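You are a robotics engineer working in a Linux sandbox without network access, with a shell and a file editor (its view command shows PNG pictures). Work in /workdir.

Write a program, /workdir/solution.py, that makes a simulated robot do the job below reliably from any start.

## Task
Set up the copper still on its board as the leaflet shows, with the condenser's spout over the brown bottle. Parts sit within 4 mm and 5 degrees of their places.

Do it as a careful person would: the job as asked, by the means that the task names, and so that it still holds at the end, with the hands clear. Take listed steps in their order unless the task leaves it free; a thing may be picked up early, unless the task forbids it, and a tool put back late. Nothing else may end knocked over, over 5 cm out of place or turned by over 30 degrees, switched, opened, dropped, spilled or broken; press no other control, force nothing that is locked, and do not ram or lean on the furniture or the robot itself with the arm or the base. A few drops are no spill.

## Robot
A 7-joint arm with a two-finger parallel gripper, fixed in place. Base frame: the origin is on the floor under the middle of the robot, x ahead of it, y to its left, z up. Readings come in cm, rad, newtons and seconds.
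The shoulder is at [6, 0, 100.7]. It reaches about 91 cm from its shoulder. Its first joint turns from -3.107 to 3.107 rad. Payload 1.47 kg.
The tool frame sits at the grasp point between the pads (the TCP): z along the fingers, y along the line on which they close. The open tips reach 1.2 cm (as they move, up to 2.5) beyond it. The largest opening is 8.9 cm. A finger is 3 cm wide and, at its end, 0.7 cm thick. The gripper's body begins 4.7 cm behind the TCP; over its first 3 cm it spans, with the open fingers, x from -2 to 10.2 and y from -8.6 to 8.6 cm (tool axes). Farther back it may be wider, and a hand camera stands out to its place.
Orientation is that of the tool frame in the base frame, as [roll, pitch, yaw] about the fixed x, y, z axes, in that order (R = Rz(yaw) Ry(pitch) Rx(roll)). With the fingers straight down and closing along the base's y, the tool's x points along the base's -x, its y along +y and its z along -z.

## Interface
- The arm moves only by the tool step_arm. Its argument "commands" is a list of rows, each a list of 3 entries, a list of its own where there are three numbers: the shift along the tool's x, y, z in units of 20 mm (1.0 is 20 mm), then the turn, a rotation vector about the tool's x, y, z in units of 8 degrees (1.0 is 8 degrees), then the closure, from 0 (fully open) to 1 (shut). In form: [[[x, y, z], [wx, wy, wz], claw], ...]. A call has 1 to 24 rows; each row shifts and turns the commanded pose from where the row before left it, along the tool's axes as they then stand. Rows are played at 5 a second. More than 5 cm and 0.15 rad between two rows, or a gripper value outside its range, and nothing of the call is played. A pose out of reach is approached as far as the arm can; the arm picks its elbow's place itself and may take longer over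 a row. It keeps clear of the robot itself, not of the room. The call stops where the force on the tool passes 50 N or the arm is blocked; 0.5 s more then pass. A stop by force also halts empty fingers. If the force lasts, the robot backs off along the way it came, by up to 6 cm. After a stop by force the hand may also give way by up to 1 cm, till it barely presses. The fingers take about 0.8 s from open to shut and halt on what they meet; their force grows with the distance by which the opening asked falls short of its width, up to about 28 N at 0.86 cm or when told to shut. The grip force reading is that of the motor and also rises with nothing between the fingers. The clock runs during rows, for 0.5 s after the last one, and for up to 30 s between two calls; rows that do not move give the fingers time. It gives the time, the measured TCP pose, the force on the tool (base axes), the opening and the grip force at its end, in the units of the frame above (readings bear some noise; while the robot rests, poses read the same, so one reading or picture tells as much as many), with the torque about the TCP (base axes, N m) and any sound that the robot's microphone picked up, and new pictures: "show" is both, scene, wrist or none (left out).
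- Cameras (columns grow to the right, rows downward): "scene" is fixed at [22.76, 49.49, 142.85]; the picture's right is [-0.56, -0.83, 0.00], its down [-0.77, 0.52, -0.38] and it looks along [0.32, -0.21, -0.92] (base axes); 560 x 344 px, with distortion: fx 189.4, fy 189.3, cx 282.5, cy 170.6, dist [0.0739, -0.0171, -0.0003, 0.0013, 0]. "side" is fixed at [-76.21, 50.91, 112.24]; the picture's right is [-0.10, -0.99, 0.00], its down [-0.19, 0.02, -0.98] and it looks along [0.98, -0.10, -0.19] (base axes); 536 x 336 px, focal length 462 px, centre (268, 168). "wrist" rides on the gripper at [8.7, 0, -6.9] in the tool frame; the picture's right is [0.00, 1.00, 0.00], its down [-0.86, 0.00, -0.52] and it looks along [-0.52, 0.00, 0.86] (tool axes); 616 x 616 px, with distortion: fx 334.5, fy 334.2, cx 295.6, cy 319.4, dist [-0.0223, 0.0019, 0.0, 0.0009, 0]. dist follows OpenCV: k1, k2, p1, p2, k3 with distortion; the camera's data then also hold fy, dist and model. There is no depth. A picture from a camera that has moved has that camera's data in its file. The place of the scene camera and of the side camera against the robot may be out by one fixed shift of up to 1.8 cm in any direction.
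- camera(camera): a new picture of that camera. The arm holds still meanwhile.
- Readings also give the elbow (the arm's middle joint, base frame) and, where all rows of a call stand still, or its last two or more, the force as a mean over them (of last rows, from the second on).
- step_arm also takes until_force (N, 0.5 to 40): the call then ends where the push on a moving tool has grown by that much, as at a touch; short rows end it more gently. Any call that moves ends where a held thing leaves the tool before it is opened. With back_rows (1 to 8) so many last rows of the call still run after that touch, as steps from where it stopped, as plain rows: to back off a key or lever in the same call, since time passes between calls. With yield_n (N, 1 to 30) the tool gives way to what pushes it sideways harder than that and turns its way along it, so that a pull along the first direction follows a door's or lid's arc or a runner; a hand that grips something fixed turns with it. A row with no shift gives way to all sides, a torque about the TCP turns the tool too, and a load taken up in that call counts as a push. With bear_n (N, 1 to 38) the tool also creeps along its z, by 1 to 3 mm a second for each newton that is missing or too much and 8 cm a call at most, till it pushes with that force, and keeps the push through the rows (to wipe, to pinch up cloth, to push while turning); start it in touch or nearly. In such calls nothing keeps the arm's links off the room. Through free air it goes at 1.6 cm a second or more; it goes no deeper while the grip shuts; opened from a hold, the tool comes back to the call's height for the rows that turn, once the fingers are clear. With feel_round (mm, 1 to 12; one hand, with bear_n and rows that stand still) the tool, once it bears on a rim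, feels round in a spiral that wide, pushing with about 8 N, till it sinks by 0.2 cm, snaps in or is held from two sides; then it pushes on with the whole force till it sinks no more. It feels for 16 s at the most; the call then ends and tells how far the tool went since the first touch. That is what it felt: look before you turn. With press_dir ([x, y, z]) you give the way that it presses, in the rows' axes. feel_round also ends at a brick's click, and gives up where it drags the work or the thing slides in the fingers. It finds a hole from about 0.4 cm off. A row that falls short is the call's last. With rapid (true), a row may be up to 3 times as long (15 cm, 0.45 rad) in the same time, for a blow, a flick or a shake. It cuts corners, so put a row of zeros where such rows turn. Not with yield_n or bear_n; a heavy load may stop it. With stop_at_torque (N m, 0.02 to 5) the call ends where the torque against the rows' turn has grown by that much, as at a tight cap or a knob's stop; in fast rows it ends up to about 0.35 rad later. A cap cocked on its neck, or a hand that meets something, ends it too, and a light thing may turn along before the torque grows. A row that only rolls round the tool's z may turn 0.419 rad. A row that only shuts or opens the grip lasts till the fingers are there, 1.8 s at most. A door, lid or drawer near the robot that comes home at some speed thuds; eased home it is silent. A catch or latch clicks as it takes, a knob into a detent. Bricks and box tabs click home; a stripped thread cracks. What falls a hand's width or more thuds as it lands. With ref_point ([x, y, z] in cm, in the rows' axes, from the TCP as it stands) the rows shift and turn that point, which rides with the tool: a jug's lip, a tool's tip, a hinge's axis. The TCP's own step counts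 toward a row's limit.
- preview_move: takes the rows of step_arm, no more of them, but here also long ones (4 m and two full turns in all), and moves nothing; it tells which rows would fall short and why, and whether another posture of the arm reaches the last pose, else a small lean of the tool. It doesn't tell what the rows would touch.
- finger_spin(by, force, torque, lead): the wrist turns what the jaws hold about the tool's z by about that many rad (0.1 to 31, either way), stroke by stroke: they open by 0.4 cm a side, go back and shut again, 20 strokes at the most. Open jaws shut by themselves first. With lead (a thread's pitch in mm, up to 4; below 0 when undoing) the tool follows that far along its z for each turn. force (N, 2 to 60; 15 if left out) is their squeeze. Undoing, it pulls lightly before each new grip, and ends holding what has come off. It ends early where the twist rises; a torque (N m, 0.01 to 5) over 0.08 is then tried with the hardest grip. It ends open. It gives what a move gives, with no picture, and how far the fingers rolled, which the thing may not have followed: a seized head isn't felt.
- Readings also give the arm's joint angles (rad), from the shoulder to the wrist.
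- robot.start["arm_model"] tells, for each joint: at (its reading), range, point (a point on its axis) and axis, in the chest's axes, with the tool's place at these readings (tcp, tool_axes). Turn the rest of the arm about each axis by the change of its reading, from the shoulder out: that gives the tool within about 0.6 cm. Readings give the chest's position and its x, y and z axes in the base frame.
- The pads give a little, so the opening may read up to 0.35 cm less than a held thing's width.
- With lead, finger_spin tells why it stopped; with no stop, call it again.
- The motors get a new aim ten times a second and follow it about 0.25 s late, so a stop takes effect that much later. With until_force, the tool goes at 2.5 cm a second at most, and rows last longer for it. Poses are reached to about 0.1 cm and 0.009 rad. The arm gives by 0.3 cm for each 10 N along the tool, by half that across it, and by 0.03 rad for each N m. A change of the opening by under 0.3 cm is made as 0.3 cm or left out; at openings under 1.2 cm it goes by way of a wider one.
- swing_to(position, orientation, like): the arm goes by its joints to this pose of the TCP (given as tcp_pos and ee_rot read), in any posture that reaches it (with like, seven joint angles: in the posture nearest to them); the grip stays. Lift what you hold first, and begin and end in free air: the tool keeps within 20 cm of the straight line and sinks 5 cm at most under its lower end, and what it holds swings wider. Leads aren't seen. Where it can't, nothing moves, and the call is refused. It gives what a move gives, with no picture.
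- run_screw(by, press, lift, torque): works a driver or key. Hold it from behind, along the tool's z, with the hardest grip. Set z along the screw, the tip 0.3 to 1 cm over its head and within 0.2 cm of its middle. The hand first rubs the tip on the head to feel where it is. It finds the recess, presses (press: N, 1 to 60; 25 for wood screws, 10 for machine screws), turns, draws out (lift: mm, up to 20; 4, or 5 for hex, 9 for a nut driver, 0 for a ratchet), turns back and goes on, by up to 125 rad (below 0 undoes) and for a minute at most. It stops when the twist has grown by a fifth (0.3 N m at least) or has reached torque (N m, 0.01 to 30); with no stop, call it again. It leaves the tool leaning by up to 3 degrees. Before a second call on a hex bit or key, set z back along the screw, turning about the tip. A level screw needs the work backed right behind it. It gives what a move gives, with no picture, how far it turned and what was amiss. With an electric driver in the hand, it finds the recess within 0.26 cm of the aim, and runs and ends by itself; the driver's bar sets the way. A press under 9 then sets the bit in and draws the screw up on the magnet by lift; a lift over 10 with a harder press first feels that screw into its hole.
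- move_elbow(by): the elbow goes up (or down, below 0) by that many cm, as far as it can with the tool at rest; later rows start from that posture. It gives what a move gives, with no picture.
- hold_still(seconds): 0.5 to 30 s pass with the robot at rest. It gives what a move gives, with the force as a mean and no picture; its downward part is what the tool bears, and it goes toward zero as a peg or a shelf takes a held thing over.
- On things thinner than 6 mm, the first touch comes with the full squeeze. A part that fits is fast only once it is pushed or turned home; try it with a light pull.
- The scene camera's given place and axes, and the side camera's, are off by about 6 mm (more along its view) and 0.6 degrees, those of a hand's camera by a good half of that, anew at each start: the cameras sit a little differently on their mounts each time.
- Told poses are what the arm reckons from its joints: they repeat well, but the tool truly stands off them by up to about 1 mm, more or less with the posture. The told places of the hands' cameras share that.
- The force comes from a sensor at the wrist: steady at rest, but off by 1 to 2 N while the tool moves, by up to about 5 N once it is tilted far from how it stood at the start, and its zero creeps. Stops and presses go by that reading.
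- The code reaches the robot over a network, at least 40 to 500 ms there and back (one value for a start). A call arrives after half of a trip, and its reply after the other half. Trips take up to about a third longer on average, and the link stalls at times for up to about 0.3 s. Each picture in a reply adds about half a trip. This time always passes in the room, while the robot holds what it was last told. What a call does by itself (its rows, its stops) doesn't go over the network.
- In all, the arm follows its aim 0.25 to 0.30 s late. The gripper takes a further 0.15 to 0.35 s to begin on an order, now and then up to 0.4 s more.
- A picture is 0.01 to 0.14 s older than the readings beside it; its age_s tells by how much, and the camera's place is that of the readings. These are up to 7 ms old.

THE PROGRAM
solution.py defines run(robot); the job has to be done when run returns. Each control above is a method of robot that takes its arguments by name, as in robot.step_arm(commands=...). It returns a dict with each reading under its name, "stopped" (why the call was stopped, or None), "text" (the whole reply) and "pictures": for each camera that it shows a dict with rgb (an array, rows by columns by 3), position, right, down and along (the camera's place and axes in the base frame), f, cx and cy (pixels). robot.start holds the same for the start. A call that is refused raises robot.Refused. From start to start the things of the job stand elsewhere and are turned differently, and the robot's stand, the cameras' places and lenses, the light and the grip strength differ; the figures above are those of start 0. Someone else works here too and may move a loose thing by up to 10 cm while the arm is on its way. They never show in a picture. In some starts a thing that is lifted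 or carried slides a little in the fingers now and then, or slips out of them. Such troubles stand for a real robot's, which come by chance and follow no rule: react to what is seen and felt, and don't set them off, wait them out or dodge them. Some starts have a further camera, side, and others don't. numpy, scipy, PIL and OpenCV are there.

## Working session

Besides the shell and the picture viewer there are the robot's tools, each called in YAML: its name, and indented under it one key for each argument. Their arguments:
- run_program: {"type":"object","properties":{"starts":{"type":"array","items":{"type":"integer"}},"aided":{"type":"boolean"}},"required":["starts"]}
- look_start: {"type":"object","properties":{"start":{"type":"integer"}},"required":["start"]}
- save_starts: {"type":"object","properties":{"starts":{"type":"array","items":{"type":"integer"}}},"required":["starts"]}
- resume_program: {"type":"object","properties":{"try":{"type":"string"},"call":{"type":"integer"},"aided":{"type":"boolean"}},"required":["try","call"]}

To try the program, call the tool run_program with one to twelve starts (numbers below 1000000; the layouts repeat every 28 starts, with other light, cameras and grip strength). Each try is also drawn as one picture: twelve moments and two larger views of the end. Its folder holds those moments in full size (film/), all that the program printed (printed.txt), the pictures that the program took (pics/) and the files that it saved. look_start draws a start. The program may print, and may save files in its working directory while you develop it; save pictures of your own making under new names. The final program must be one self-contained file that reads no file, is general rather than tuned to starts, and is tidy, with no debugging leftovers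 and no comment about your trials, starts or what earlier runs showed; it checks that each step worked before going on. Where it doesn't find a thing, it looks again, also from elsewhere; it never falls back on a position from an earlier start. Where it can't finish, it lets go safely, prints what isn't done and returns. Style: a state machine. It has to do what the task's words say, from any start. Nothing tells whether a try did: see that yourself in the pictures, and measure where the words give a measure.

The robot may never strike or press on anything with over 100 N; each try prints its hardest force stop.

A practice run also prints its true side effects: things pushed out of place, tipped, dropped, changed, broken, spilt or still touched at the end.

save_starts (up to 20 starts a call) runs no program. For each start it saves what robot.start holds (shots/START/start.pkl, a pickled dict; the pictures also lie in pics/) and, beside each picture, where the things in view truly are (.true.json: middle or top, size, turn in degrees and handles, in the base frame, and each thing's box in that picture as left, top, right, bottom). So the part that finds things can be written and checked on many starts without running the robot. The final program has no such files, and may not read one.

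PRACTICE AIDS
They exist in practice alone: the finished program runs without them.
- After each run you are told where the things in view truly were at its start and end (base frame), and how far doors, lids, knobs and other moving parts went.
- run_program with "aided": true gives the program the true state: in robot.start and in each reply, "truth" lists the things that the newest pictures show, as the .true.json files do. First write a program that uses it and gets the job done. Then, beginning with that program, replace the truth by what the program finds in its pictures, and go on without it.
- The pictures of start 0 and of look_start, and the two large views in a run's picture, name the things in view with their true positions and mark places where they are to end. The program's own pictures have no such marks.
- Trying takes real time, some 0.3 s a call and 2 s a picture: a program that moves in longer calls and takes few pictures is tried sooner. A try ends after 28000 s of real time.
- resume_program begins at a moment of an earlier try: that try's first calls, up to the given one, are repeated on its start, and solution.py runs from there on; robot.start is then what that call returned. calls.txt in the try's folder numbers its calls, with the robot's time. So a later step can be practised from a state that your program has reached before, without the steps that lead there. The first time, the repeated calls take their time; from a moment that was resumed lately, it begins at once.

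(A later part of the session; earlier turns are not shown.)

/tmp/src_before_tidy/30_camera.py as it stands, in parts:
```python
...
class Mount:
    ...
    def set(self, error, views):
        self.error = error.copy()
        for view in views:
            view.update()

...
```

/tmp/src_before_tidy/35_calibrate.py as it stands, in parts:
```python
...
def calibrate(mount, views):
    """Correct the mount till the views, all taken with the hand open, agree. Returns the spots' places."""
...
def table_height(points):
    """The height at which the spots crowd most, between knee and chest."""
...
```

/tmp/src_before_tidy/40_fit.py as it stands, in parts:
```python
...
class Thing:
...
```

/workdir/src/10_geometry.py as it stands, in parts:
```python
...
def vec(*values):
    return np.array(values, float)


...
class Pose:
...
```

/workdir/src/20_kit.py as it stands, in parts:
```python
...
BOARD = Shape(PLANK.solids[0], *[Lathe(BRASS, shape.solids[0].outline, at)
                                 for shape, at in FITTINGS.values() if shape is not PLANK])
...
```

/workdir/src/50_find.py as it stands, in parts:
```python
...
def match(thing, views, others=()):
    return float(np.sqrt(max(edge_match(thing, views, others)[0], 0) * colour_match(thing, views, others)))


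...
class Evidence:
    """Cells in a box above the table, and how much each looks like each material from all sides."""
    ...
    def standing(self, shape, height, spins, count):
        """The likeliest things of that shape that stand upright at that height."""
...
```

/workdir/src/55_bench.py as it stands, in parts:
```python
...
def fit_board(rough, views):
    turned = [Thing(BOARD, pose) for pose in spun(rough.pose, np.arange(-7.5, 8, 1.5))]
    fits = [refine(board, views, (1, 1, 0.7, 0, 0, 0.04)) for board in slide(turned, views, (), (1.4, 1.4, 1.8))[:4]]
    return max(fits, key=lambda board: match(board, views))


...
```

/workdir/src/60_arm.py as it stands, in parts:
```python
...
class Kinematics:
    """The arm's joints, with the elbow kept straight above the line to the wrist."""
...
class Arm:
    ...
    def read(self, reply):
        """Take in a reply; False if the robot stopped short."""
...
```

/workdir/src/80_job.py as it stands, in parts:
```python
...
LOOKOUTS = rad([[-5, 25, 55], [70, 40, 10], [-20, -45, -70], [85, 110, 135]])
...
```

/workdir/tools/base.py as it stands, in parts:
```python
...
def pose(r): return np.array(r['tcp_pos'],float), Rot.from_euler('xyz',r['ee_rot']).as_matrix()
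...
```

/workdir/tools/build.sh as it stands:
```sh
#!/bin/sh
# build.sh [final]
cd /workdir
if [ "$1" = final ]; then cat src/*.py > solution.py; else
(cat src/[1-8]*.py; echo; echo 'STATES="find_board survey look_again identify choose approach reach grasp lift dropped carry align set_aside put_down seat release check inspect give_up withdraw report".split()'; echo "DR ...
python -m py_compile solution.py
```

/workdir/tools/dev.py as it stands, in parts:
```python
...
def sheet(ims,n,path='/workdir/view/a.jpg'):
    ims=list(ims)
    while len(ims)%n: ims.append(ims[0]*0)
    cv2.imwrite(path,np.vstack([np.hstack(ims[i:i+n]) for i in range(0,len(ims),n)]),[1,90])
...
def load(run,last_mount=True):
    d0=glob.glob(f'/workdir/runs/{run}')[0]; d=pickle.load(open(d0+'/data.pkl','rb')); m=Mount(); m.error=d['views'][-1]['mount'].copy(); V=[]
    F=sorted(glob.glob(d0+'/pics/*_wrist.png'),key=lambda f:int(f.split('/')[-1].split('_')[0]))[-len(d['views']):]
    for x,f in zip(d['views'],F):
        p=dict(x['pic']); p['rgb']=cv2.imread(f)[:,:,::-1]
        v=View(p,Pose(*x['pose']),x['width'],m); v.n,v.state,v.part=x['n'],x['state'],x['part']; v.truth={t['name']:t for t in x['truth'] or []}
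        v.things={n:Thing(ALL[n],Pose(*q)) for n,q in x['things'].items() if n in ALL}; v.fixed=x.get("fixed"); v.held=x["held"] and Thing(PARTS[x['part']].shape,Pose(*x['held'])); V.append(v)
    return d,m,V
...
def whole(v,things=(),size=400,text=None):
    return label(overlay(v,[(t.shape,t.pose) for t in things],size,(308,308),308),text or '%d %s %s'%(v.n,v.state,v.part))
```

```bash
cd /workdir; python tools/brief.py 034 14 | cut -c1-150
```

```text
== 034_start1014 calls 367 t 783 swings 14 The still is set up.
7  find_board>find_board 
47 burner align>seat refit [0.06 0.04 0.21] burner lean 1 err [-0.1   0.09  0.18] tilt 0 yaw 155
72 bottle align>seat refit [-0.16 -0.02 -0.1 ] bottle lean 0 err [-0.17  0.16  0.02] tilt 0 yaw 4
#165 off [-0.11 -0.05 -0.03] F [ 0.  -0.2  0.2] w 7.29 foot 14.57 | / heard: thud / FORCED DROP column left the tool
#238 off [ 3.62 -7.37 -8.28] F [ 0.4 -0.3  0. ] w 7.4 foot 4.44 | / FORCED DROP cup left the tool
== 034_start1025 calls 404 t 771 swings 16 The still is set up.
#152 off [ 0.65  1.68 -6.03] F [-0.4  0.2  0.2] w 7.23 foot 18.57 | / heard: thud / FORCED DROP column left the tool
161 column identify>choose missing [] fallen [('column', 180)]
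161 column choose>approach column PARK>90 h2 t50 hand [142.  50.   1.]
#180 until 4.0 off [-0.06  0.04  1.09] F [-0.3 -0.1  0.4] w 5.68 foot 2.90 | touch
183 column choose>approach column PARK>0 h0 t70 hand [ -8. -20.   0.]
#205 until 4.0 off [0.01 0.04 1.08] F [-0.5  0.3  0.7] w 5.68 foot 0.08 | touch
#274 off [ 14.43 -20.32 -12.53] F [-0.7  0.   0.5] w 7.39 foot 1.98 | / FORCED DROP cup left the tool
== 034_start1026 calls 377 t 706 swings 17 The still is set up.
27 burner approach>look_again  missing ['burner']
#174 off [  4.46   4.11 -11.33] F [-0.7 -0.9  0.5] w 7.21 foot 7.97 | / FORCED DROP column left the tool
#251 off [-5.65 -6.71 -8.44] F [-0.5 -0.5  0.3] w 7.4 foot 7.26 | / FORCED DROP cup left the tool
== 034_start1027 calls 466 t 911 swings 16 The still is set up.
#152 off [-0.08  0.05  0.03] F [ 1.1 -0.3 -0.5] w 7.28 foot 14.58 | / FORCED DROP column left the tool
161 column identify>choose missing [] fallen [('column', 90)]
161 column choose>approach column PARK>0 h0 t-70 hand [14. 20. -1.]
169 column approach>choose column lean 91 err [2.62 0.59 3.39] tilt 90 yaw 3 at [-15.35  14.09   2.88]
169 column choose>approach column PARK>0 h0 t-70 hand [15. 21. -2.]
#190 until 4.0 off [-0.08  0.05  1.15] F [ 0.8  0.1 -0.1] w 5.56 foot 0.16 | touch
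#262 off [ 0.02  0.   -1.07] F [ 1.2  0.1 -0.4] w 7.4 foot 12.34 | / FORCED DROP cup left the tool
271 cup identify>choose missing [] fallen [('cup', 89)]
271 cup choose>approach cup PARK>90 h2 t60 hand [138. -30. -15.]
#281 until 4.0 off [-0.36 -0.    0.74] F [0.9 0.1 0. ] w 7.4  | touch
282 cup reach>look_again  missing ['cup']
292 cup identify>choose missing [] fallen [('cup', 89)]
292 cup choose>approach cup PARK>89 h2 t70 hand [148. -21.   7.]
#312 until 4.0 off [0.05 0.03 1.11] F [0.9 0.  1. ] w 5.8 foot 3.11 | touch
== 034_start1028 calls 425 t 767 swings 25 The still is set up.
27  identify>choose missing [] fallen [('thermometer', 37)]
27 thermometer choose>approach thermometer PARK>0 h0 t40 hand [45.  3. -1.]
#38 until 4.0 off [-0.16 -0.09  0.35] F [-0.2  0.2  0.2] w 4.59  | touch
#71 off [ 0.07 -0.03 -0.04] F [-0.1  0.2 -0.1] w 3.75 foot 4.77 | the held thing left the tool
   burner touches 2.88 0.96 1.62
128 bottle align>seat refit [0.09 0.01 0.79] bottle lean 1 err [-0.05  0.03  0.02] tilt 1 yaw -24
#221 off [-0.05  0.08  0.04] F [-0.2  0.3  0.7] w 7.29 foot 2.31 | / FORCED DROP column left the tool
#301 off [ 12.94 -24.55 -14.31] F [-0.3 -0.2  0.5] w 7.44 foot 2.39 | / FORCED DROP cup left the tool
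330 cup align>seat refit [-0.3   0.06  1.22] cup lean 4 err [-0.32  0.14  0.38] tilt 4 yaw 1
410 thermometer align>seat refit [-0.08 -0.01 -0.1 ] thermometer lean 0 err [ 0.01 -0.1  -0.2 ] tilt 0 yaw 150
== 034_start1029 calls 371 t 700 swings 19 The still is set up.
#161 off [ 0.03 -0.09  0.01] F [ 0.1 -0.1  0.3] w 7.23 foot 2.27 | / FORCED DROP column left the tool
#242 off [  3.04 -14.41  -3.16] F [ 0.   0.2 -0.2] w 7.41 foot 9.54 | / FORCED DROP cup left the tool
271 cup align>seat refit [-0.16  0.04  0.2 ] cup lean 1 err [-0.21 -0.   -0.02] tilt 1 yaw -1
333 thermometer approach>choose thermometer lean 12 err [-0.66 -0.38 -0.35] tilt 0 yaw -60 at [-15.71 -17.46  -0.37]
```

```bash
cd /workdir; head -4 runs/034_start1014/log.txt | cut -c1-150; grep -c "find_board .*-> find_board" runs/0[23]*/log.txt | grep -v ":0"; cat > /tmp/d34.py <<'E'
exec(open('/workdir/tools/dev.py').read())
d,m,V=load('034_start1014'); F=Pose(*d['things']['plank']); vs=V[:3]; kin=Kinematics(d['start'])
m.set(np.zeros(6),vs); pts=calibrate(m,vs); h=table_height(pts); print(len(pts),h,F.p,m.error,d['views'][-1]['mount'])
around=kin.around(LOOKOUTS[0][1],45,0)
ev=Evidence(vs,Pose(around*[1,1,0]+vec(-60,-60,h)),(120,120,11.5),0.9)
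for b in ev.standing(BOARD,0,60,3):
    f=fit_board(b,vs); print(b.pose.p,np.degrees(b.pose.yaw),f.pose.p,np.degrees(f.pose.yaw),match(f,vs))
t=fit_board(Thing(BOARD,F),vs); print('true',t.pose.p,np.degrees(t.pose.yaw),match(t,vs))
sheet([whole(v,[t],400) for v in vs],3)
E
python /tmp/d34.py
```

```text
   7    10s find_board cpu  3.5 -> find_board 
  14    23s find_board cpu  6.3 -> survey 
    #19 swing [1.02 0.41 0.45] -> [ 1.37  0.38 -0.  ]
    #22 swing [0.72 0.4  0.33] -> [0.93 0.39 0.08]
runs/026_start26/log.txt:1
runs/034_start1014/log.txt:1
92 77.76357658701862 [48.54 48.08 73.05] [-0.    0.01  0.    0.18 -0.13  0.46] [-0.01  0.01  0.    0.18 -0.19  0.48]
[51.6  40.01 77.76] 162.0 [50.74 39.98 75.24] 169.50746821909547 0.17799462450900766
[48.   43.61 77.76] 72.0 [47.52 45.07 75.42] 77.49999756739572 0.17646399308286206
[48.   40.01 77.76] 119.99999999999999 [48.   41.69 75.38] 123.48367156756537 0.15944476140179203
true [48.8  48.33 72.85] 45.0530891072419 0.5091728524772942
```

View /workdir/view/a.jpg

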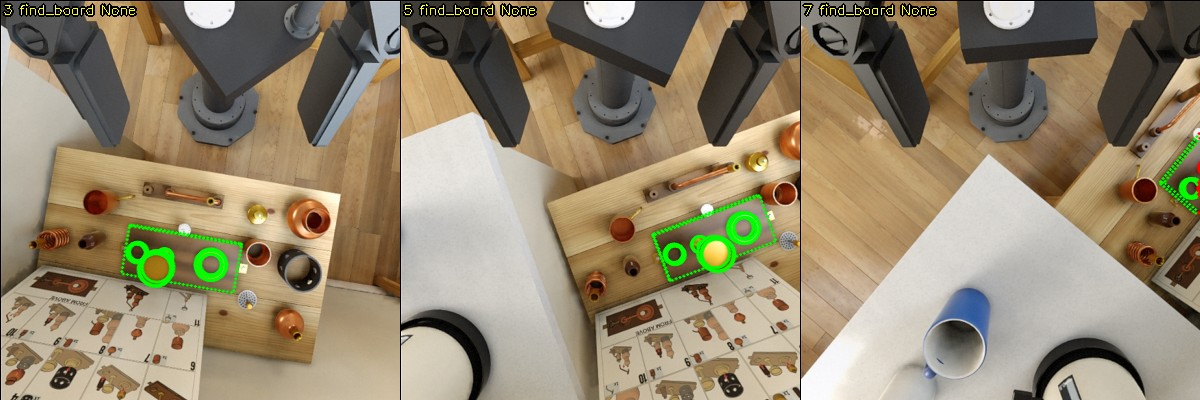

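```bash
cd /workdir; tools/build.sh final; cp solution.py tools/final_v2.py; cp /tmp/d27.py tools/t_ends.py; tools/build.sh "any any" 11
```

```text
(no output)
```

run_program:
  starts: [1030,1031,1032,1033,1034,1035,1036,1037]
  aided: true

```text
start 1030: the program ran to its end; ended at 531 s after 287 calls; force stops 0; side effects: none; picture: runs/035_start1030/film.png
truly, at the start (base frame, cm): spirit burner middle [49.6, -3.9, 75.1], turned 54.0 degrees; stove ring middle [57.8, 22.3, 75.8], turned -102.0 degrees; copper pot middle [45.2, 25.8, 76.9], turned 169.0 degrees; herb sieve middle [45.0, 8.3, 74.8], turned -30.0 degrees; herb column middle [48.9, -12.4, 75.6], turned -95.0 degrees; onion head middle [71.5, 15.2, 76.6], turned -85.0 degrees; receiver bottle middle [59.8, -33.6, 76.6], turned 69.0 degrees; condenser cup middle [46.3, -34.9, 76.3], turned -165.0 degrees; cooling coil middle [52.4, -25.9, 77.5], turned 17.0 degrees; swan neck pipe middle [42.8, -5.1, 79.7], turned -90.0 degrees; dial thermometer middle [41.3, -24.9, 74.8], turned -156.0 degrees
truly, at the end (base frame, cm): spirit burner middle [58.2, 2.0, 76.7], turned 84.0 degrees; stove ring middle [58.3, 2.0, 77.4], turned -92.0 degrees; copper pot middle [58.4, 2.0, 83.3], turned 165.0 degrees; herb sieve middle [58.5, 2.0, 86.8], turned -60.0 degrees; herb column middle [58.3, 2.0, 88.8], turned -96.0 degrees; onion head middle [58.3, 2.0, 94.0], turned -122.0 degrees; receiver bottle middle [58.3, -16.2, 78.2], turned 173.0 degrees; condenser cup middle [53.5, -2.3, 79.4], turned 47.0 degrees; cooling coil middle [52.4, -25.9, 77.5], turned 17.0 degrees; swan neck pipe middle [42.8, -5.1, 79.7], turned -90.0 degrees; dial thermometer middle [41.3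, -24.9, 74.8], turned -156.0 degrees
truly, parts that move: kettle lid turns from 0 (shut) to 82 (open) degrees: -0 at the start, -0 to -0 on the way, -0 at the end; kettle switch turns from 0 (shut) to 14 (open) degrees: 0 at the start, 0 to 0 on the way, 0 at the end
Not in place: cup, coil, pipe, thermometer. Reason: the hand has no room to take the cup.

start 1031: the program ran to its end; ended at 1062 s after 506 calls; force stops 0; side effects: none; picture: runs/035_start1031/film.png
truly, at the start (base frame, cm): spirit burner middle [25.0, 43.5, 75.1], turned 147.0 degrees; stove ring middle [15.2, 67.5, 75.8], turned -53.0 degrees; copper pot middle [5.0, 59.0, 76.9], turned -40.0 degrees; herb sieve middle [17.1, 47.1, 74.8], turned 24.0 degrees; herb column middle [34.2, 70.9, 75.6], turned -39.0 degrees; onion head middle [21.6, 76.9, 76.6], turned -54.0 degrees; receiver bottle middle [51.5, 21.3, 76.6], turned 81.0 degrees; condenser cup middle [38.1, 25.4, 76.3], turned 43.0 degrees; cooling coil middle [52.7, 31.6, 77.5], turned 147.0 degrees; swan neck pipe middle [23.2, 37.3, 79.7], turned -45.0 degrees; dial thermometer middle [34.8, 35.6, 74.8], turned 108.0 degrees; still leaflet middle [53.5, 49.3, 87.5], turned -45.0 degrees; kettle lid middle [74.0, 5.3, 112.5], turned to -0.0 degrees (shut 0.0, open 82.0)
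truly, at the end (base frame, cm): spirit burner middle [29.2, 53.3, 76.7], turned 177.0 degrees; stove ring middle [29.2, 53.3, 77.4], turned -51.0 degrees; copper pot middle [29.2, 53.3, 83.3], turned -40.0 degrees; herb sieve middle [29.1, 53.3, 86.8], turned 94.0 degrees; herb column middle [29.1, 53.3, 88.8], turned -103.0 degrees; onion head middle [29.0, 53.2, 94.0], turned -105.0 degrees; receiver bottle middle [42.0, 40.4, 78.2], turned 101.0 degrees; condenser cup middle [38.8, 43.8, 86.0], turned -45.0 degrees; cooling coil middle [37.3, 45.2, 87.6], turned 147.0 degrees; swan neck pipe middle [33.1, 49.1, 96.4], turned -44.0 degrees; dial thermometer middle [30.0, 52.2, 102.1], turned 112.0 degrees
truly, parts that move: kettle lid turns from 0 (shut) to 82 (open) degrees: -0 at the start, -0 to -0 on the way, -0 at the end; kettle switch turns from 0 (shut) to 14 (open) degrees: 0 at the start, 0 to 0 on the way, 0 at the end; top sink unit drawer slides from 0 (shut) to 475 (open) mm: 0 at the start, 0 to 0 on the way, 0 at the end
The still is set up.

start 1032: the program ran to its end; ended at 1486 s after 622 calls; force stops 0; side effects: none; picture: runs/035_start1032/film.png
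truly, at the start (base frame, cm): spirit burner middle [22.2, 39.6, 75.1], turned 137.0 degrees; stove ring middle [10.6, 66.0, 75.8], turned -48.0 degrees; copper pot middle [5.2, 53.5, 76.9], turned 58.0 degrees; herb sieve middle [28.0, 33.6, 74.8], turned -151.0 degrees; herb column middle [17.7, 49.3, 75.6], turned -164.0 degrees; onion head middle [26.5, 61.0, 76.6], turned -33.0 degrees; receiver bottle middle [36.5, 27.0, 76.6], turned -86.0 degrees; condenser cup middle [32.0, 18.4, 76.3], turned 152.0 degrees; cooling coil middle [51.8, 16.0, 77.5], turned 137.0 degrees; swan neck pipe middle [23.2, 30.2, 79.7], turned -45.0 degrees; dial thermometer middle [42.5, 29.2, 74.8], turned -139.0 degrees; still leaflet middle [51.8, 43.6, 87.5], turned -44.0 degrees
truly, at the end (base frame, cm): spirit burner middle [29.2, 46.2, 76.7], turned 177.0 degrees; stove ring middle [29.3, 46.2, 77.4], turned -54.0 degrees; copper pot middle [29.2, 46.2, 83.3], turned 59.0 degrees; herb sieve middle [29.3, 46.2, 86.8], turned -131.0 degrees; herb column middle [29.3, 46.2, 88.8], turned 79.0 degrees; onion head middle [29.3, 46.3, 94.0], turned -41.0 degrees; receiver bottle middle [42.2, 33.3, 78.2], turned -64.0 degrees; condenser cup middle [38.8, 36.5, 86.0], turned -46.0 degrees; cooling coil middle [37.4, 38.0, 87.6], turned -173.0 degrees; swan neck pipe middle [33.3, 42.1, 96.4], turned -46.0 degrees; dial thermometer middle [30.4, 45.2, 102.1], turned -99.0 degrees; still leaflet middle [51.8, 43.6, 87.5], turned -44.0 degrees
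truly, parts that move: kettle lid turns from 0 (shut) to 82 (open) degrees: -0 at the start, -0 to -0 on the way, -0 at the end; kettle switch turns from 0 (shut) to 14 (open) degrees: 0 at the start, 0 to 0 on the way, 0 at the end
The still is set up.

start 1033: the program ran to its end; ended at 1143 s after 554 calls; force stops 0; side effects: none; picture: runs/035_start1033/film.png
truly, at the start (base frame, cm): spirit burner middle [41.2, 42.2, 75.1], turned -163.0 degrees; stove ring middle [30.1, 62.6, 75.8], turned -136.0 degrees; copper pot middle [19.8, 55.5, 76.9], turned 129.0 degrees; herb sieve middle [31.6, 45.1, 74.8], turned -79.0 degrees; herb column middle [48.6, 66.1, 75.6], turned 79.0 degrees; onion head middle [41.6, 73.6, 76.6], turned -40.0 degrees; receiver bottle middle [49.9, 33.7, 76.6], turned -66.0 degrees; condenser cup middle [64.4, 17.3, 76.3], turned 26.0 degrees; cooling coil middle [66.5, 33.3, 77.5], turned 35.0 degrees; swan neck pipe middle [40.9, 33.8, 79.7], turned -45.0 degrees; dial thermometer middle [59.2, 29.8, 74.8], turned 67.0 degrees
truly, at the end (base frame, cm): spirit burner middle [46.9, 49.7, 76.7], turned -113.0 degrees; stove ring middle [46.8, 49.7, 77.4], turned -155.0 degrees; copper pot middle [46.8, 49.6, 83.3], turned 132.0 degrees; herb sieve middle [46.7, 49.5, 86.8], turned -88.0 degrees; herb column middle [46.9, 49.7, 88.8], turned 40.0 degrees; onion head middle [46.8, 49.7, 94.0], turned -49.0 degrees; receiver bottle middle [59.8, 36.9, 78.2], turned 4.0 degrees; condenser cup middle [56.5, 40.2, 86.0], turned -44.0 degrees; cooling coil middle [55.0, 41.7, 87.6], turned 24.0 degrees; swan neck pipe middle [51.0, 45.6, 96.4], turned -44.0 degrees; dial thermometer middle [47.9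, 48.6, 102.1], turned 72.0 degrees
truly, parts that move: kettle lid turns from 0 (shut) to 82 (open) degrees: -0 at the start, -0 to -0 on the way, -0 at the end; kettle switch turns from 0 (shut) to 14 (open) degrees: 0 at the start, 0 to 0 on the way, 0 at the end
The still is set up.

start 1034: the program ran to its end; ended at 822 s after 398 calls; force stops 0; side effects: still gauge on the floor; picture: runs/035_start1034/film.png
truly, at the start (base frame, cm): spirit burner middle [16.6, 39.2, 75.1], turned 103.0 degrees; stove ring middle [38.1, 64.9, 75.8], turned 56.0 degrees; copper pot middle [15.9, 54.9, 76.9], turned -62.0 degrees; herb sieve middle [24.1, 43.2, 74.8], turned 9.0 degrees; herb column middle [31.0, 56.4, 75.6], turned 12.0 degrees; onion head middle [23.2, 65.3, 76.6], turned 47.0 degrees; receiver bottle middle [31.6, 35.7, 76.6], turned 138.0 degrees; condenser cup middle [49.9, 17.6, 76.3], turned -139.0 degrees; cooling coil middle [63.8, 22.1, 77.5], turned 38.0 degrees; swan neck pipe middle [30.3, 30.2, 79.7], turned -45.0 degrees; dial thermometer middle [37.8, 16.9, 74.8], turned -118.0 degrees; still leaflet middle [60.6, 42.2, 87.5], turned -45.0 degrees
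truly, at the end (base frame, cm): spirit burner middle [36.3, 46.2, 76.7], turned 103.0 degrees; stove ring middle [36.3, 46.3, 77.4], turned -54.0 degrees; copper pot middle [36.3, 46.3, 83.3], turned -61.0 degrees; herb sieve middle [36.4, 46.2, 86.8], turned 78.0 degrees; herb column middle [36.3, 46.2, 88.8], turned -9.0 degrees; onion head middle [36.2, 46.2, 94.0], turned 47.0 degrees; receiver bottle middle [49.2, 33.3, 78.2], turned 48.0 degrees; condenser cup middle [45.9, 36.6, 86.0], turned -45.0 degrees; cooling coil middle [44.3, 38.1, 87.6], turned 57.0 degrees; swan neck pipe middle [40.3, 42.2, 96.4], turned -45.0 degrees; dial thermometer middle [24.3, -4.6, 1.8], turned -114.0 degrees
truly, parts that move: kettle lid turns from 0 (shut) to 82 (open) degrees: -0 at the start, -0 to -0 on the way, -0 at the end; kettle switch turns from 0 (shut) to 14 (open) degrees: 0 at the start, 0 to 0 on the way, 0 at the end
Not in place: thermometer. Reason: the thermometer is nowhere to be seen.

start 1035: the program ran to its end; ended at 864 s after 430 calls; force stops 0; side effects: none; picture: runs/035_start1035/film.png
truly, at the start (base frame, cm): spirit burner middle [65.0, 30.3, 75.1], turned -91.0 degrees; stove ring middle [54.5, 33.5, 75.8], turned -104.0 degrees; copper pot middle [39.9, 24.1, 76.9], turned -104.0 degrees; herb sieve middle [43.3, 6.9, 74.8], turned -115.0 degrees; herb column middle [71.1, 21.0, 75.6], turned 100.0 degrees; onion head middle [61.6, 20.9, 76.6], turned -166.0 degrees; receiver bottle middle [50.8, -26.0, 76.6], turned -91.0 degrees; condenser cup middle [38.7, -21.1, 76.3], turned 64.0 degrees; cooling coil middle [48.5, -18.3, 77.5], turned 156.0 degrees; swan neck pipe middle [37.8, 4.9, 79.7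], turned -90.0 degrees; dial thermometer middle [45.4, -6.6, 74.8], turned -3.0 degrees
truly, at the end (base frame, cm): spirit burner middle [53.4, 12.0, 76.7], turned -91.0 degrees; stove ring middle [53.3, 12.0, 77.4], turned -104.0 degrees; copper pot middle [53.4, 12.0, 83.3], turned -114.0 degrees; herb sieve middle [53.5, 12.1, 86.8], turned -114.0 degrees; herb column middle [53.4, 12.1, 88.8], turned -20.0 degrees; onion head middle [53.4, 12.0, 94.0], turned 174.0 degrees; receiver bottle middle [53.3, -6.3, 78.2], turned -68.0 degrees; condenser cup middle [53.4, -1.6, 86.0], turned -90.0 degrees; cooling coil middle [53.4, 0.4, 87.6], turned 156.0 degrees; swan neck pipe middle [53.4, 6.2, 96.4], turned -89.0 degrees; dial thermometer middle [53.3, 10.4, 102.1], turned -3.0 degrees; still leaflet middle [67.7, -8.0, 87.5], turned -90.0 degrees
truly, parts that move: kettle lid turns from 0 (shut) to 82 (open) degrees: -0 at the start, -0 to -0 on the way, -0 at the end; kettle switch turns from 0 (shut) to 14 (open) degrees: 0 at the start, 0 to 0 on the way, 0 at the end; top sink unit drawer slides from 0 (shut) to 475 (open) mm: 0 at the start, 0 to 0 on the way, 0 at the end
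The still is set up.

start 1036: the program ran to its end; ended at 455 s after 207 calls; force stops 0; side effects: none; picture: runs/035_start1036/film.png
truly, at the start (base frame, cm): spirit burner middle [30.2, 41.1, 75.1], turned 39.0 degrees; stove ring middle [43.6, 64.9, 75.8], turned -58.0 degrees; copper pot middle [23.8, 55.0, 76.9], turned -131.0 degrees; herb sieve middle [38.9, 43.8, 74.8], turned -133.0 degrees; herb column middle [50.6, 71.7, 75.6], turned -47.0 degrees; onion head middle [31.7, 70.7, 76.6], turned 73.0 degrees; receiver bottle middle [46.7, 37.6, 76.6], turned 144.0 degrees; condenser cup middle [65.4, 27.2, 76.3], turned -158.0 degrees; cooling coil middle [61.9, 13.7, 77.5], turned 16.0 degrees; swan neck pipe middle [40.9, 33.8, 79.7], turned -45.0 degrees; dial thermometer middle [56.4, 31.5, 74.9], turned 130.0 degrees
truly, at the end (base frame, cm): spirit burner middle [46.9, 49.7, 76.7], turned 30.0 degrees; stove ring middle [46.9, 49.6, 77.4], turned -108.0 degrees; copper pot middle [46.9, 49.7, 83.3], turned -130.0 degrees; herb sieve middle [46.9, 49.8, 86.8], turned -133.0 degrees; herb column middle [54.9, 67.1, 75.8], turned -108.0 degrees; onion head middle [31.7, 70.7, 76.6], turned 73.0 degrees; receiver bottle middle [59.8, 36.8, 78.2], turned 81.0 degrees; condenser cup middle [65.4, 27.2, 76.3], turned -158.0 degrees; cooling coil middle [61.9, 13.7, 77.5], turned 16.0 degrees; swan neck pipe middle [40.9, 33.8, 79.7], turned -45.0 degrees; dial thermometer middle [56.4, 31.5, 74.9], turned 130.0 degrees
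truly, parts that move: kettle lid turns from 0 (shut) to 82 (open) degrees: -0 at the start, -0 to -0 on the way, -0 at the end; kettle switch turns from 0 (shut) to 14 (open) degrees: 0 at the start, 0 to 0 on the way, 0 at the end
Not in place: column, head, cup, coil, pipe, thermometer. Reason: the hand has no room to take the column.

start 1037: the program ran to its end; ended at 660 s after 278 calls; force stops 0; side effects: none; picture: runs/035_start1037/film.png
truly, at the start (base frame, cm): spirit burner middle [37.9, 18.3, 75.1], turned 3.0 degrees; stove ring middle [46.7, 28.8, 75.8], turned 91.0 degrees; copper pot middle [33.6, 29.1, 76.9], turned -97.0 degrees; herb sieve middle [39.3, -7.6, 74.8], turned 48.0 degrees; herb column middle [56.8, 16.3, 75.6], turned 151.0 degrees; onion head middle [58.8, 26.1, 76.6], turned -102.0 degrees; receiver bottle middle [47.5, -32.1, 76.6], turned 1.0 degrees; condenser cup middle [36.8, -24.4, 76.3], turned 0.0 degrees; cooling coil middle [48.4, -23.7, 77.5], turned 63.0 degrees; swan neck pipe middle [32.8, -0.1, 79.7], turned -90.0 degrees; dial thermometer middle [41.7, 6.1, 74.8], turned 92.0 degrees; kettle lid middle [46.1, -58.5, 112.5], turned to -0.0 degrees (shut 0.0, open 82.0); kettle middle [46.0, -61.3, 102.4], turned -90.0 degrees; kettle base middle [46.0, -58.2, 92.1], turned -90.0 degrees; kettle switch middle [36.3, -63.7, 94.8], turned to 0.0 degrees (shut 0.0, open 14.0); mug middle [22.0, -62.0, 95.7], turned -90.0 degrees
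truly, at the end (base frame, cm): spirit burner middle [48.4, 7.0, 76.7], turned 4.0 degrees; stove ring middle [46.7, 28.8, 75.8], turned 91.0 degrees; copper pot middle [33.6, 29.1, 76.9], turned -97.0 degrees; herb sieve middle [39.3, -7.6, 74.8], turned 48.0 degrees; herb column middle [56.8, 16.3, 75.6], turned 151.0 degrees; onion head middle [58.8, 26.1, 76.6], turned -102.0 degrees; receiver bottle middle [41.4, -31.4, 76.6], turned -159.0 degrees; condenser cup middle [36.8, -24.4, 76.3], turned 2.0 degrees; cooling coil middle [33.8, 16.2, 77.5], turned 87.0 degrees; swan neck pipe middle [32.8, -0.1, 79.7], turned -90.0 degrees; dial thermometer middle [32.7, -10.9, 75.8], turned 31.0 degrees; still leaflet middle [62.9, -10.9, 87.5], turned -89.0 degrees
truly, parts that move: kettle lid turns from 0 (shut) to 82 (open) degrees: -0 at the start, -0 to -0 on the way, -0 at the end; kettle switch turns from 0 (shut) to 14 (open) degrees: 0 at the start, 0 to 0 on the way, 0 at the end
Not in place: bottle, stove, pot, sieve, column, head, cup, coil, pipe, thermometer. Reason: the bottle doesn't get to its place.
```

```bash
cd /workdir; grep -v swing runs/035_start1037/log.txt | sed -n '14,75p' | cut -c1-165
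```

```text
  57   132s approach  cpu  1.1 -> reach burner lean 0 err [-0.01  0.03 -0.09] tilt 0 yaw -3 at [-10.36  18.63   0.  ]
  60   138s reach     cpu  0.3 -> grasp burner lean 0 err [-0.01  0.02 -0.09] tilt 0 yaw -3 at [-10.35  18.63   0.  ]
  62   142s grasp     cpu  0.0 -> lift w 4.75
  63   143s lift      cpu  0.0 -> carry 
  68   149s carry     cpu  0.5 -> align 
  68   149s align     cpu  0.5 -> seat burner lean 0 err [-0.01  0.04 -0.03] tilt 1 yaw -3 | big ring lean 0 
    #72 step_arm until 7.0 off [ 0.06 -0.01  0.63] F [-0.3  0.   0.5] w 4.75 foot 1.63 | stopped in row 20: touch; the commanded pose now lies on the row's line, as 
  72   160s seat      cpu  0.2 -> release off [ 0.06 -0.01  0.03]
  74   163s release   cpu  0.0 -> check 
  75   163s check     cpu  0.2 -> choose burner lean 0 err [-0.07  0.07 -0.09] tilt 0 yaw -4 at [0.08 7.36 1.6 ]
  75   163s choose    cpu  0.0 -> choose 
  75   163s choose    cpu  1.3 -> approach bottle h0 t-15 hand [ 60. -15.  -0.]
  81   175s approach  cpu  1.2 -> reach bottle lean 0 err [-0.05  0.03 -0.09] tilt 0 yaw -1 at [ -0.86 -31.78   0.  ]
  84   181s reach     cpu  0.2 -> grasp bottle lean 0 err [-0.05  0.03 -0.09] tilt 0 yaw -1 at [ -0.86 -31.78   0.  ]
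  86   184s grasp     cpu  0.0 -> lift w 3.64
  87   186s lift      cpu  0.0 -> carry 
    #88 step_arm until None off [ 0.38 -0.27 -0.53] F [ 0.  -0.3 -0.3] w 2.56 foot 8.13 | stopped in row 6: the held thing left the tool; the commanded pose is now t
  88   188s carry     cpu  0.4 -> dropped 
  89   190s dropped   cpu  0.0 -> look_again  missing ['bottle']
  99   209s look_again cpu  1.9 -> identify 
 107   231s identify  cpu 12.7 -> choose missing [] fallen [('bottle', 104)]
 107   231s choose    cpu 17.5 -> approach coil PARK>0 h0 t0 hand [-30.   0.  -0.]
 111   261s approach  cpu  1.2 -> reach coil lean 0 err [-0.03 -0.02 -0.09] tilt 0 yaw -63 at [  0.17 -23.43   0.  ]
 114   267s reach     cpu  0.2 -> grasp coil lean 0 err [-0.04 -0.02 -0.09] tilt 0 yaw -63 at [  0.16 -23.43   0.  ]
 116   271s grasp     cpu  0.0 -> lift w 1.96
 117   274s lift      cpu  0.0 -> put_down 
    #124 step_arm until 4.0 off [ 0.04 -0.02  1.12] F [0.2 0.4 0.5] w 1.96 foot 0.12 | stopped in row 15: touch; the commanded pose now lies on the row's line, as fa
 124   291s put_down  cpu  3.0 -> release 
 126   295s release   cpu  0.0 -> check 
 127   295s check     cpu  0.2 -> choose coil lean 0 err [-0.08  0.02 -0.09] tilt 0 yaw -67 at [-14.52  16.52   0.  ]
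 127   295s choose    cpu  7.2 -> approach bottle PARK>90 h0 t90 hand [ 78. -14.  -1.]
 133   314s approach  cpu  1.3 -> choose bottle lean 91 err [-0.87 -3.43  2.61] tilt 90 yaw -6 at [ -4.96 -25.94   1.9 ]
 133   314s choose    cpu  7.7 -> approach bottle PARK>90 h0 t90 hand [76. -1.  5.]
 143   341s approach  cpu  1.9 -> reach bottle lean 89 err [-0.89 -3.41  2.53] tilt 90 yaw 5 at [ -4.99 -25.92   1.82]
 146   347s reach     cpu  0.2 -> grasp bottle lean 89 err [-0.91 -3.41  2.51] tilt 90 yaw 2 at [ -5.01 -25.91   1.8 ]
 148   350s grasp     cpu  0.0 -> lift w 3.64
 149   352s lift      cpu  0.0 -> put_down 
    #153 step_arm until 4.0 off [ 0.06 -0.02  0.97] F [0.4 0.6 0.7] w 3.64 foot 1.82 | stopped in row 16: touch; the commanded pose now lies on the row's line, as fa
 153   360s put_down  cpu  0.6 -> release 
 155   363s release   cpu  0.0 -> check 
 156   363s check     cpu  0.2 -> choose bottle lean 89 err [-1.94 -2.99  2.44] tilt 90 yaw 4 at [ -1.55 -31.49   1.83]
 156   363s choose    cpu  0.7 -> approach bottle PARK>0 h2 t-70 hand [-127.   18.   10.]
 161   376s approach  cpu  1.8 -> choose bottle lean 101 err [-1.86 -2.86  3.3 ] tilt 90 yaw -42 at [ -1.46 -31.37   2.69]
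 161   376s choose    cpu  6.9 -> approach bottle PARK>90 h0 t90 hand [ 57. -11.  -2.]
 167   398s approach  cpu  1.7 -> choose bottle lean 89 err [-1.9  -3.    2.42] tilt 90 yaw 3 at [ -1.51 -31.51   1.81]
 167   398s choose    cpu  0.8 -> approach bottle PARK>0 h2 t-70 hand [-129.   19.   14.]
    #173 step_arm until None off [-0.35 -0.57  0.72] F [-15.1  -2.5  17.6] w 3.67  | 
 174   414s approach  cpu  2.0 -> look_again  missing ['bottle']
 182   428s look_again cpu  2.1 -> identify 
 189   448s identify  cpu 11.4 -> choose missing [] fallen [('bottle', 89)]
 189   448s choose    cpu  0.7 -> approach bottle PARK>0 h2 t-70 hand [-128.   18.   12.]
 197   471s approach  cpu  2.6 -> choose bottle lean 98 err [-1.94 -2.94  3.05] tilt 90 yaw -73 at [ -1.54 -31.45   2.44]
 197   471s choose    cpu  7.6 -> approach bottle PARK>90 h0 t90 hand [56. -8. -2.]
 205   498s approach  cpu  2.4 -> reach bottle lean 89 err [-1.9  -2.98  2.44] tilt 90 yaw 54 at [ -1.51 -31.49   1.83]
 208   505s reach     cpu  0.3 -> grasp bottle lean 88 err [-1.9  -2.98  2.44] tilt 90 yaw 105 at [ -1.51 -31.49   1.83]
 210   508s grasp     cpu  0.0 -> lift w 3.64
 211   509s lift      cpu  0.0 -> put_down 
    #215 step_arm until 4.0 off [0.03 0.05 1.12] F [0.3 0.2 1.3] w 3.64 foot 1.95 | stopped in row 16: touch; the commanded pose now lies on the row's line, as far a
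 215   517s put_down  cpu  0.7 -> release 
 217   521s release   cpu  0.0 -> check 
 218   521s check     cpu  0.2 -> choose bottle lean 89 err [-1.95 -2.98  2.34] tilt 90 yaw 106 at [ -1.56 -31.49   1.83]
 218   521s choose    cpu  0.8 -> approach bottle PARK>0 h2 t-70 hand [-127.   18.   10.]
```

```bash
cd /workdir; ls; ls tools; wc -l src/*; cat tools/build.sh; ls tries 2>/dev/null | tail -20
```

```text
__pycache__
pics
runs
shots
solution.py
src
start0
tools
view
base.py
brief.py
build.sh
cam.py
corr1.npy
dev.py
devtail.py
dims.py
ed.py
final_v1.py
final_v2.py
fit1.py
mount0.npy
mount11.npy
mount17.npy
mount2.npy
mount20.npy
mount23.npy
mount25.npy
mount27.npy
mount3.npy
mount5.npy
mount8.npy
rect.py
shapefit.py
slides.py
summ.py
t_ends.py
t_fallen.py
t_gauge.py
t_survey.py
   297 src/10_geometry.py
   166 src/20_kit.py
   177 src/30_camera.py
    84 src/35_calibrate.py
    92 src/40_fit.py
   153 src/50_find.py
   315 src/55_bench.py
   185 src/60_arm.py
   135 src/70_plan.py
   157 src/75_grips.py
   520 src/80_job.py
     4 src/90_run.py
  2285 total
#!/bin/sh
# build.sh [final]
cd /workdir
if [ "$1" = final ]; then cat src/*.py > solution.py; else
(cat src/[1-8]*.py; echo; echo 'STATES="find_board survey look_again identify choose approach reach grasp lift dropped carry align set_aside put_down seat release check inspect give_up withdraw report".split()'; echo "DROPS='$1'.split(); SEED=${2:-0}"; cat tools/devtail.py) > solution.py; fi
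python -m py_compile solution.py
```

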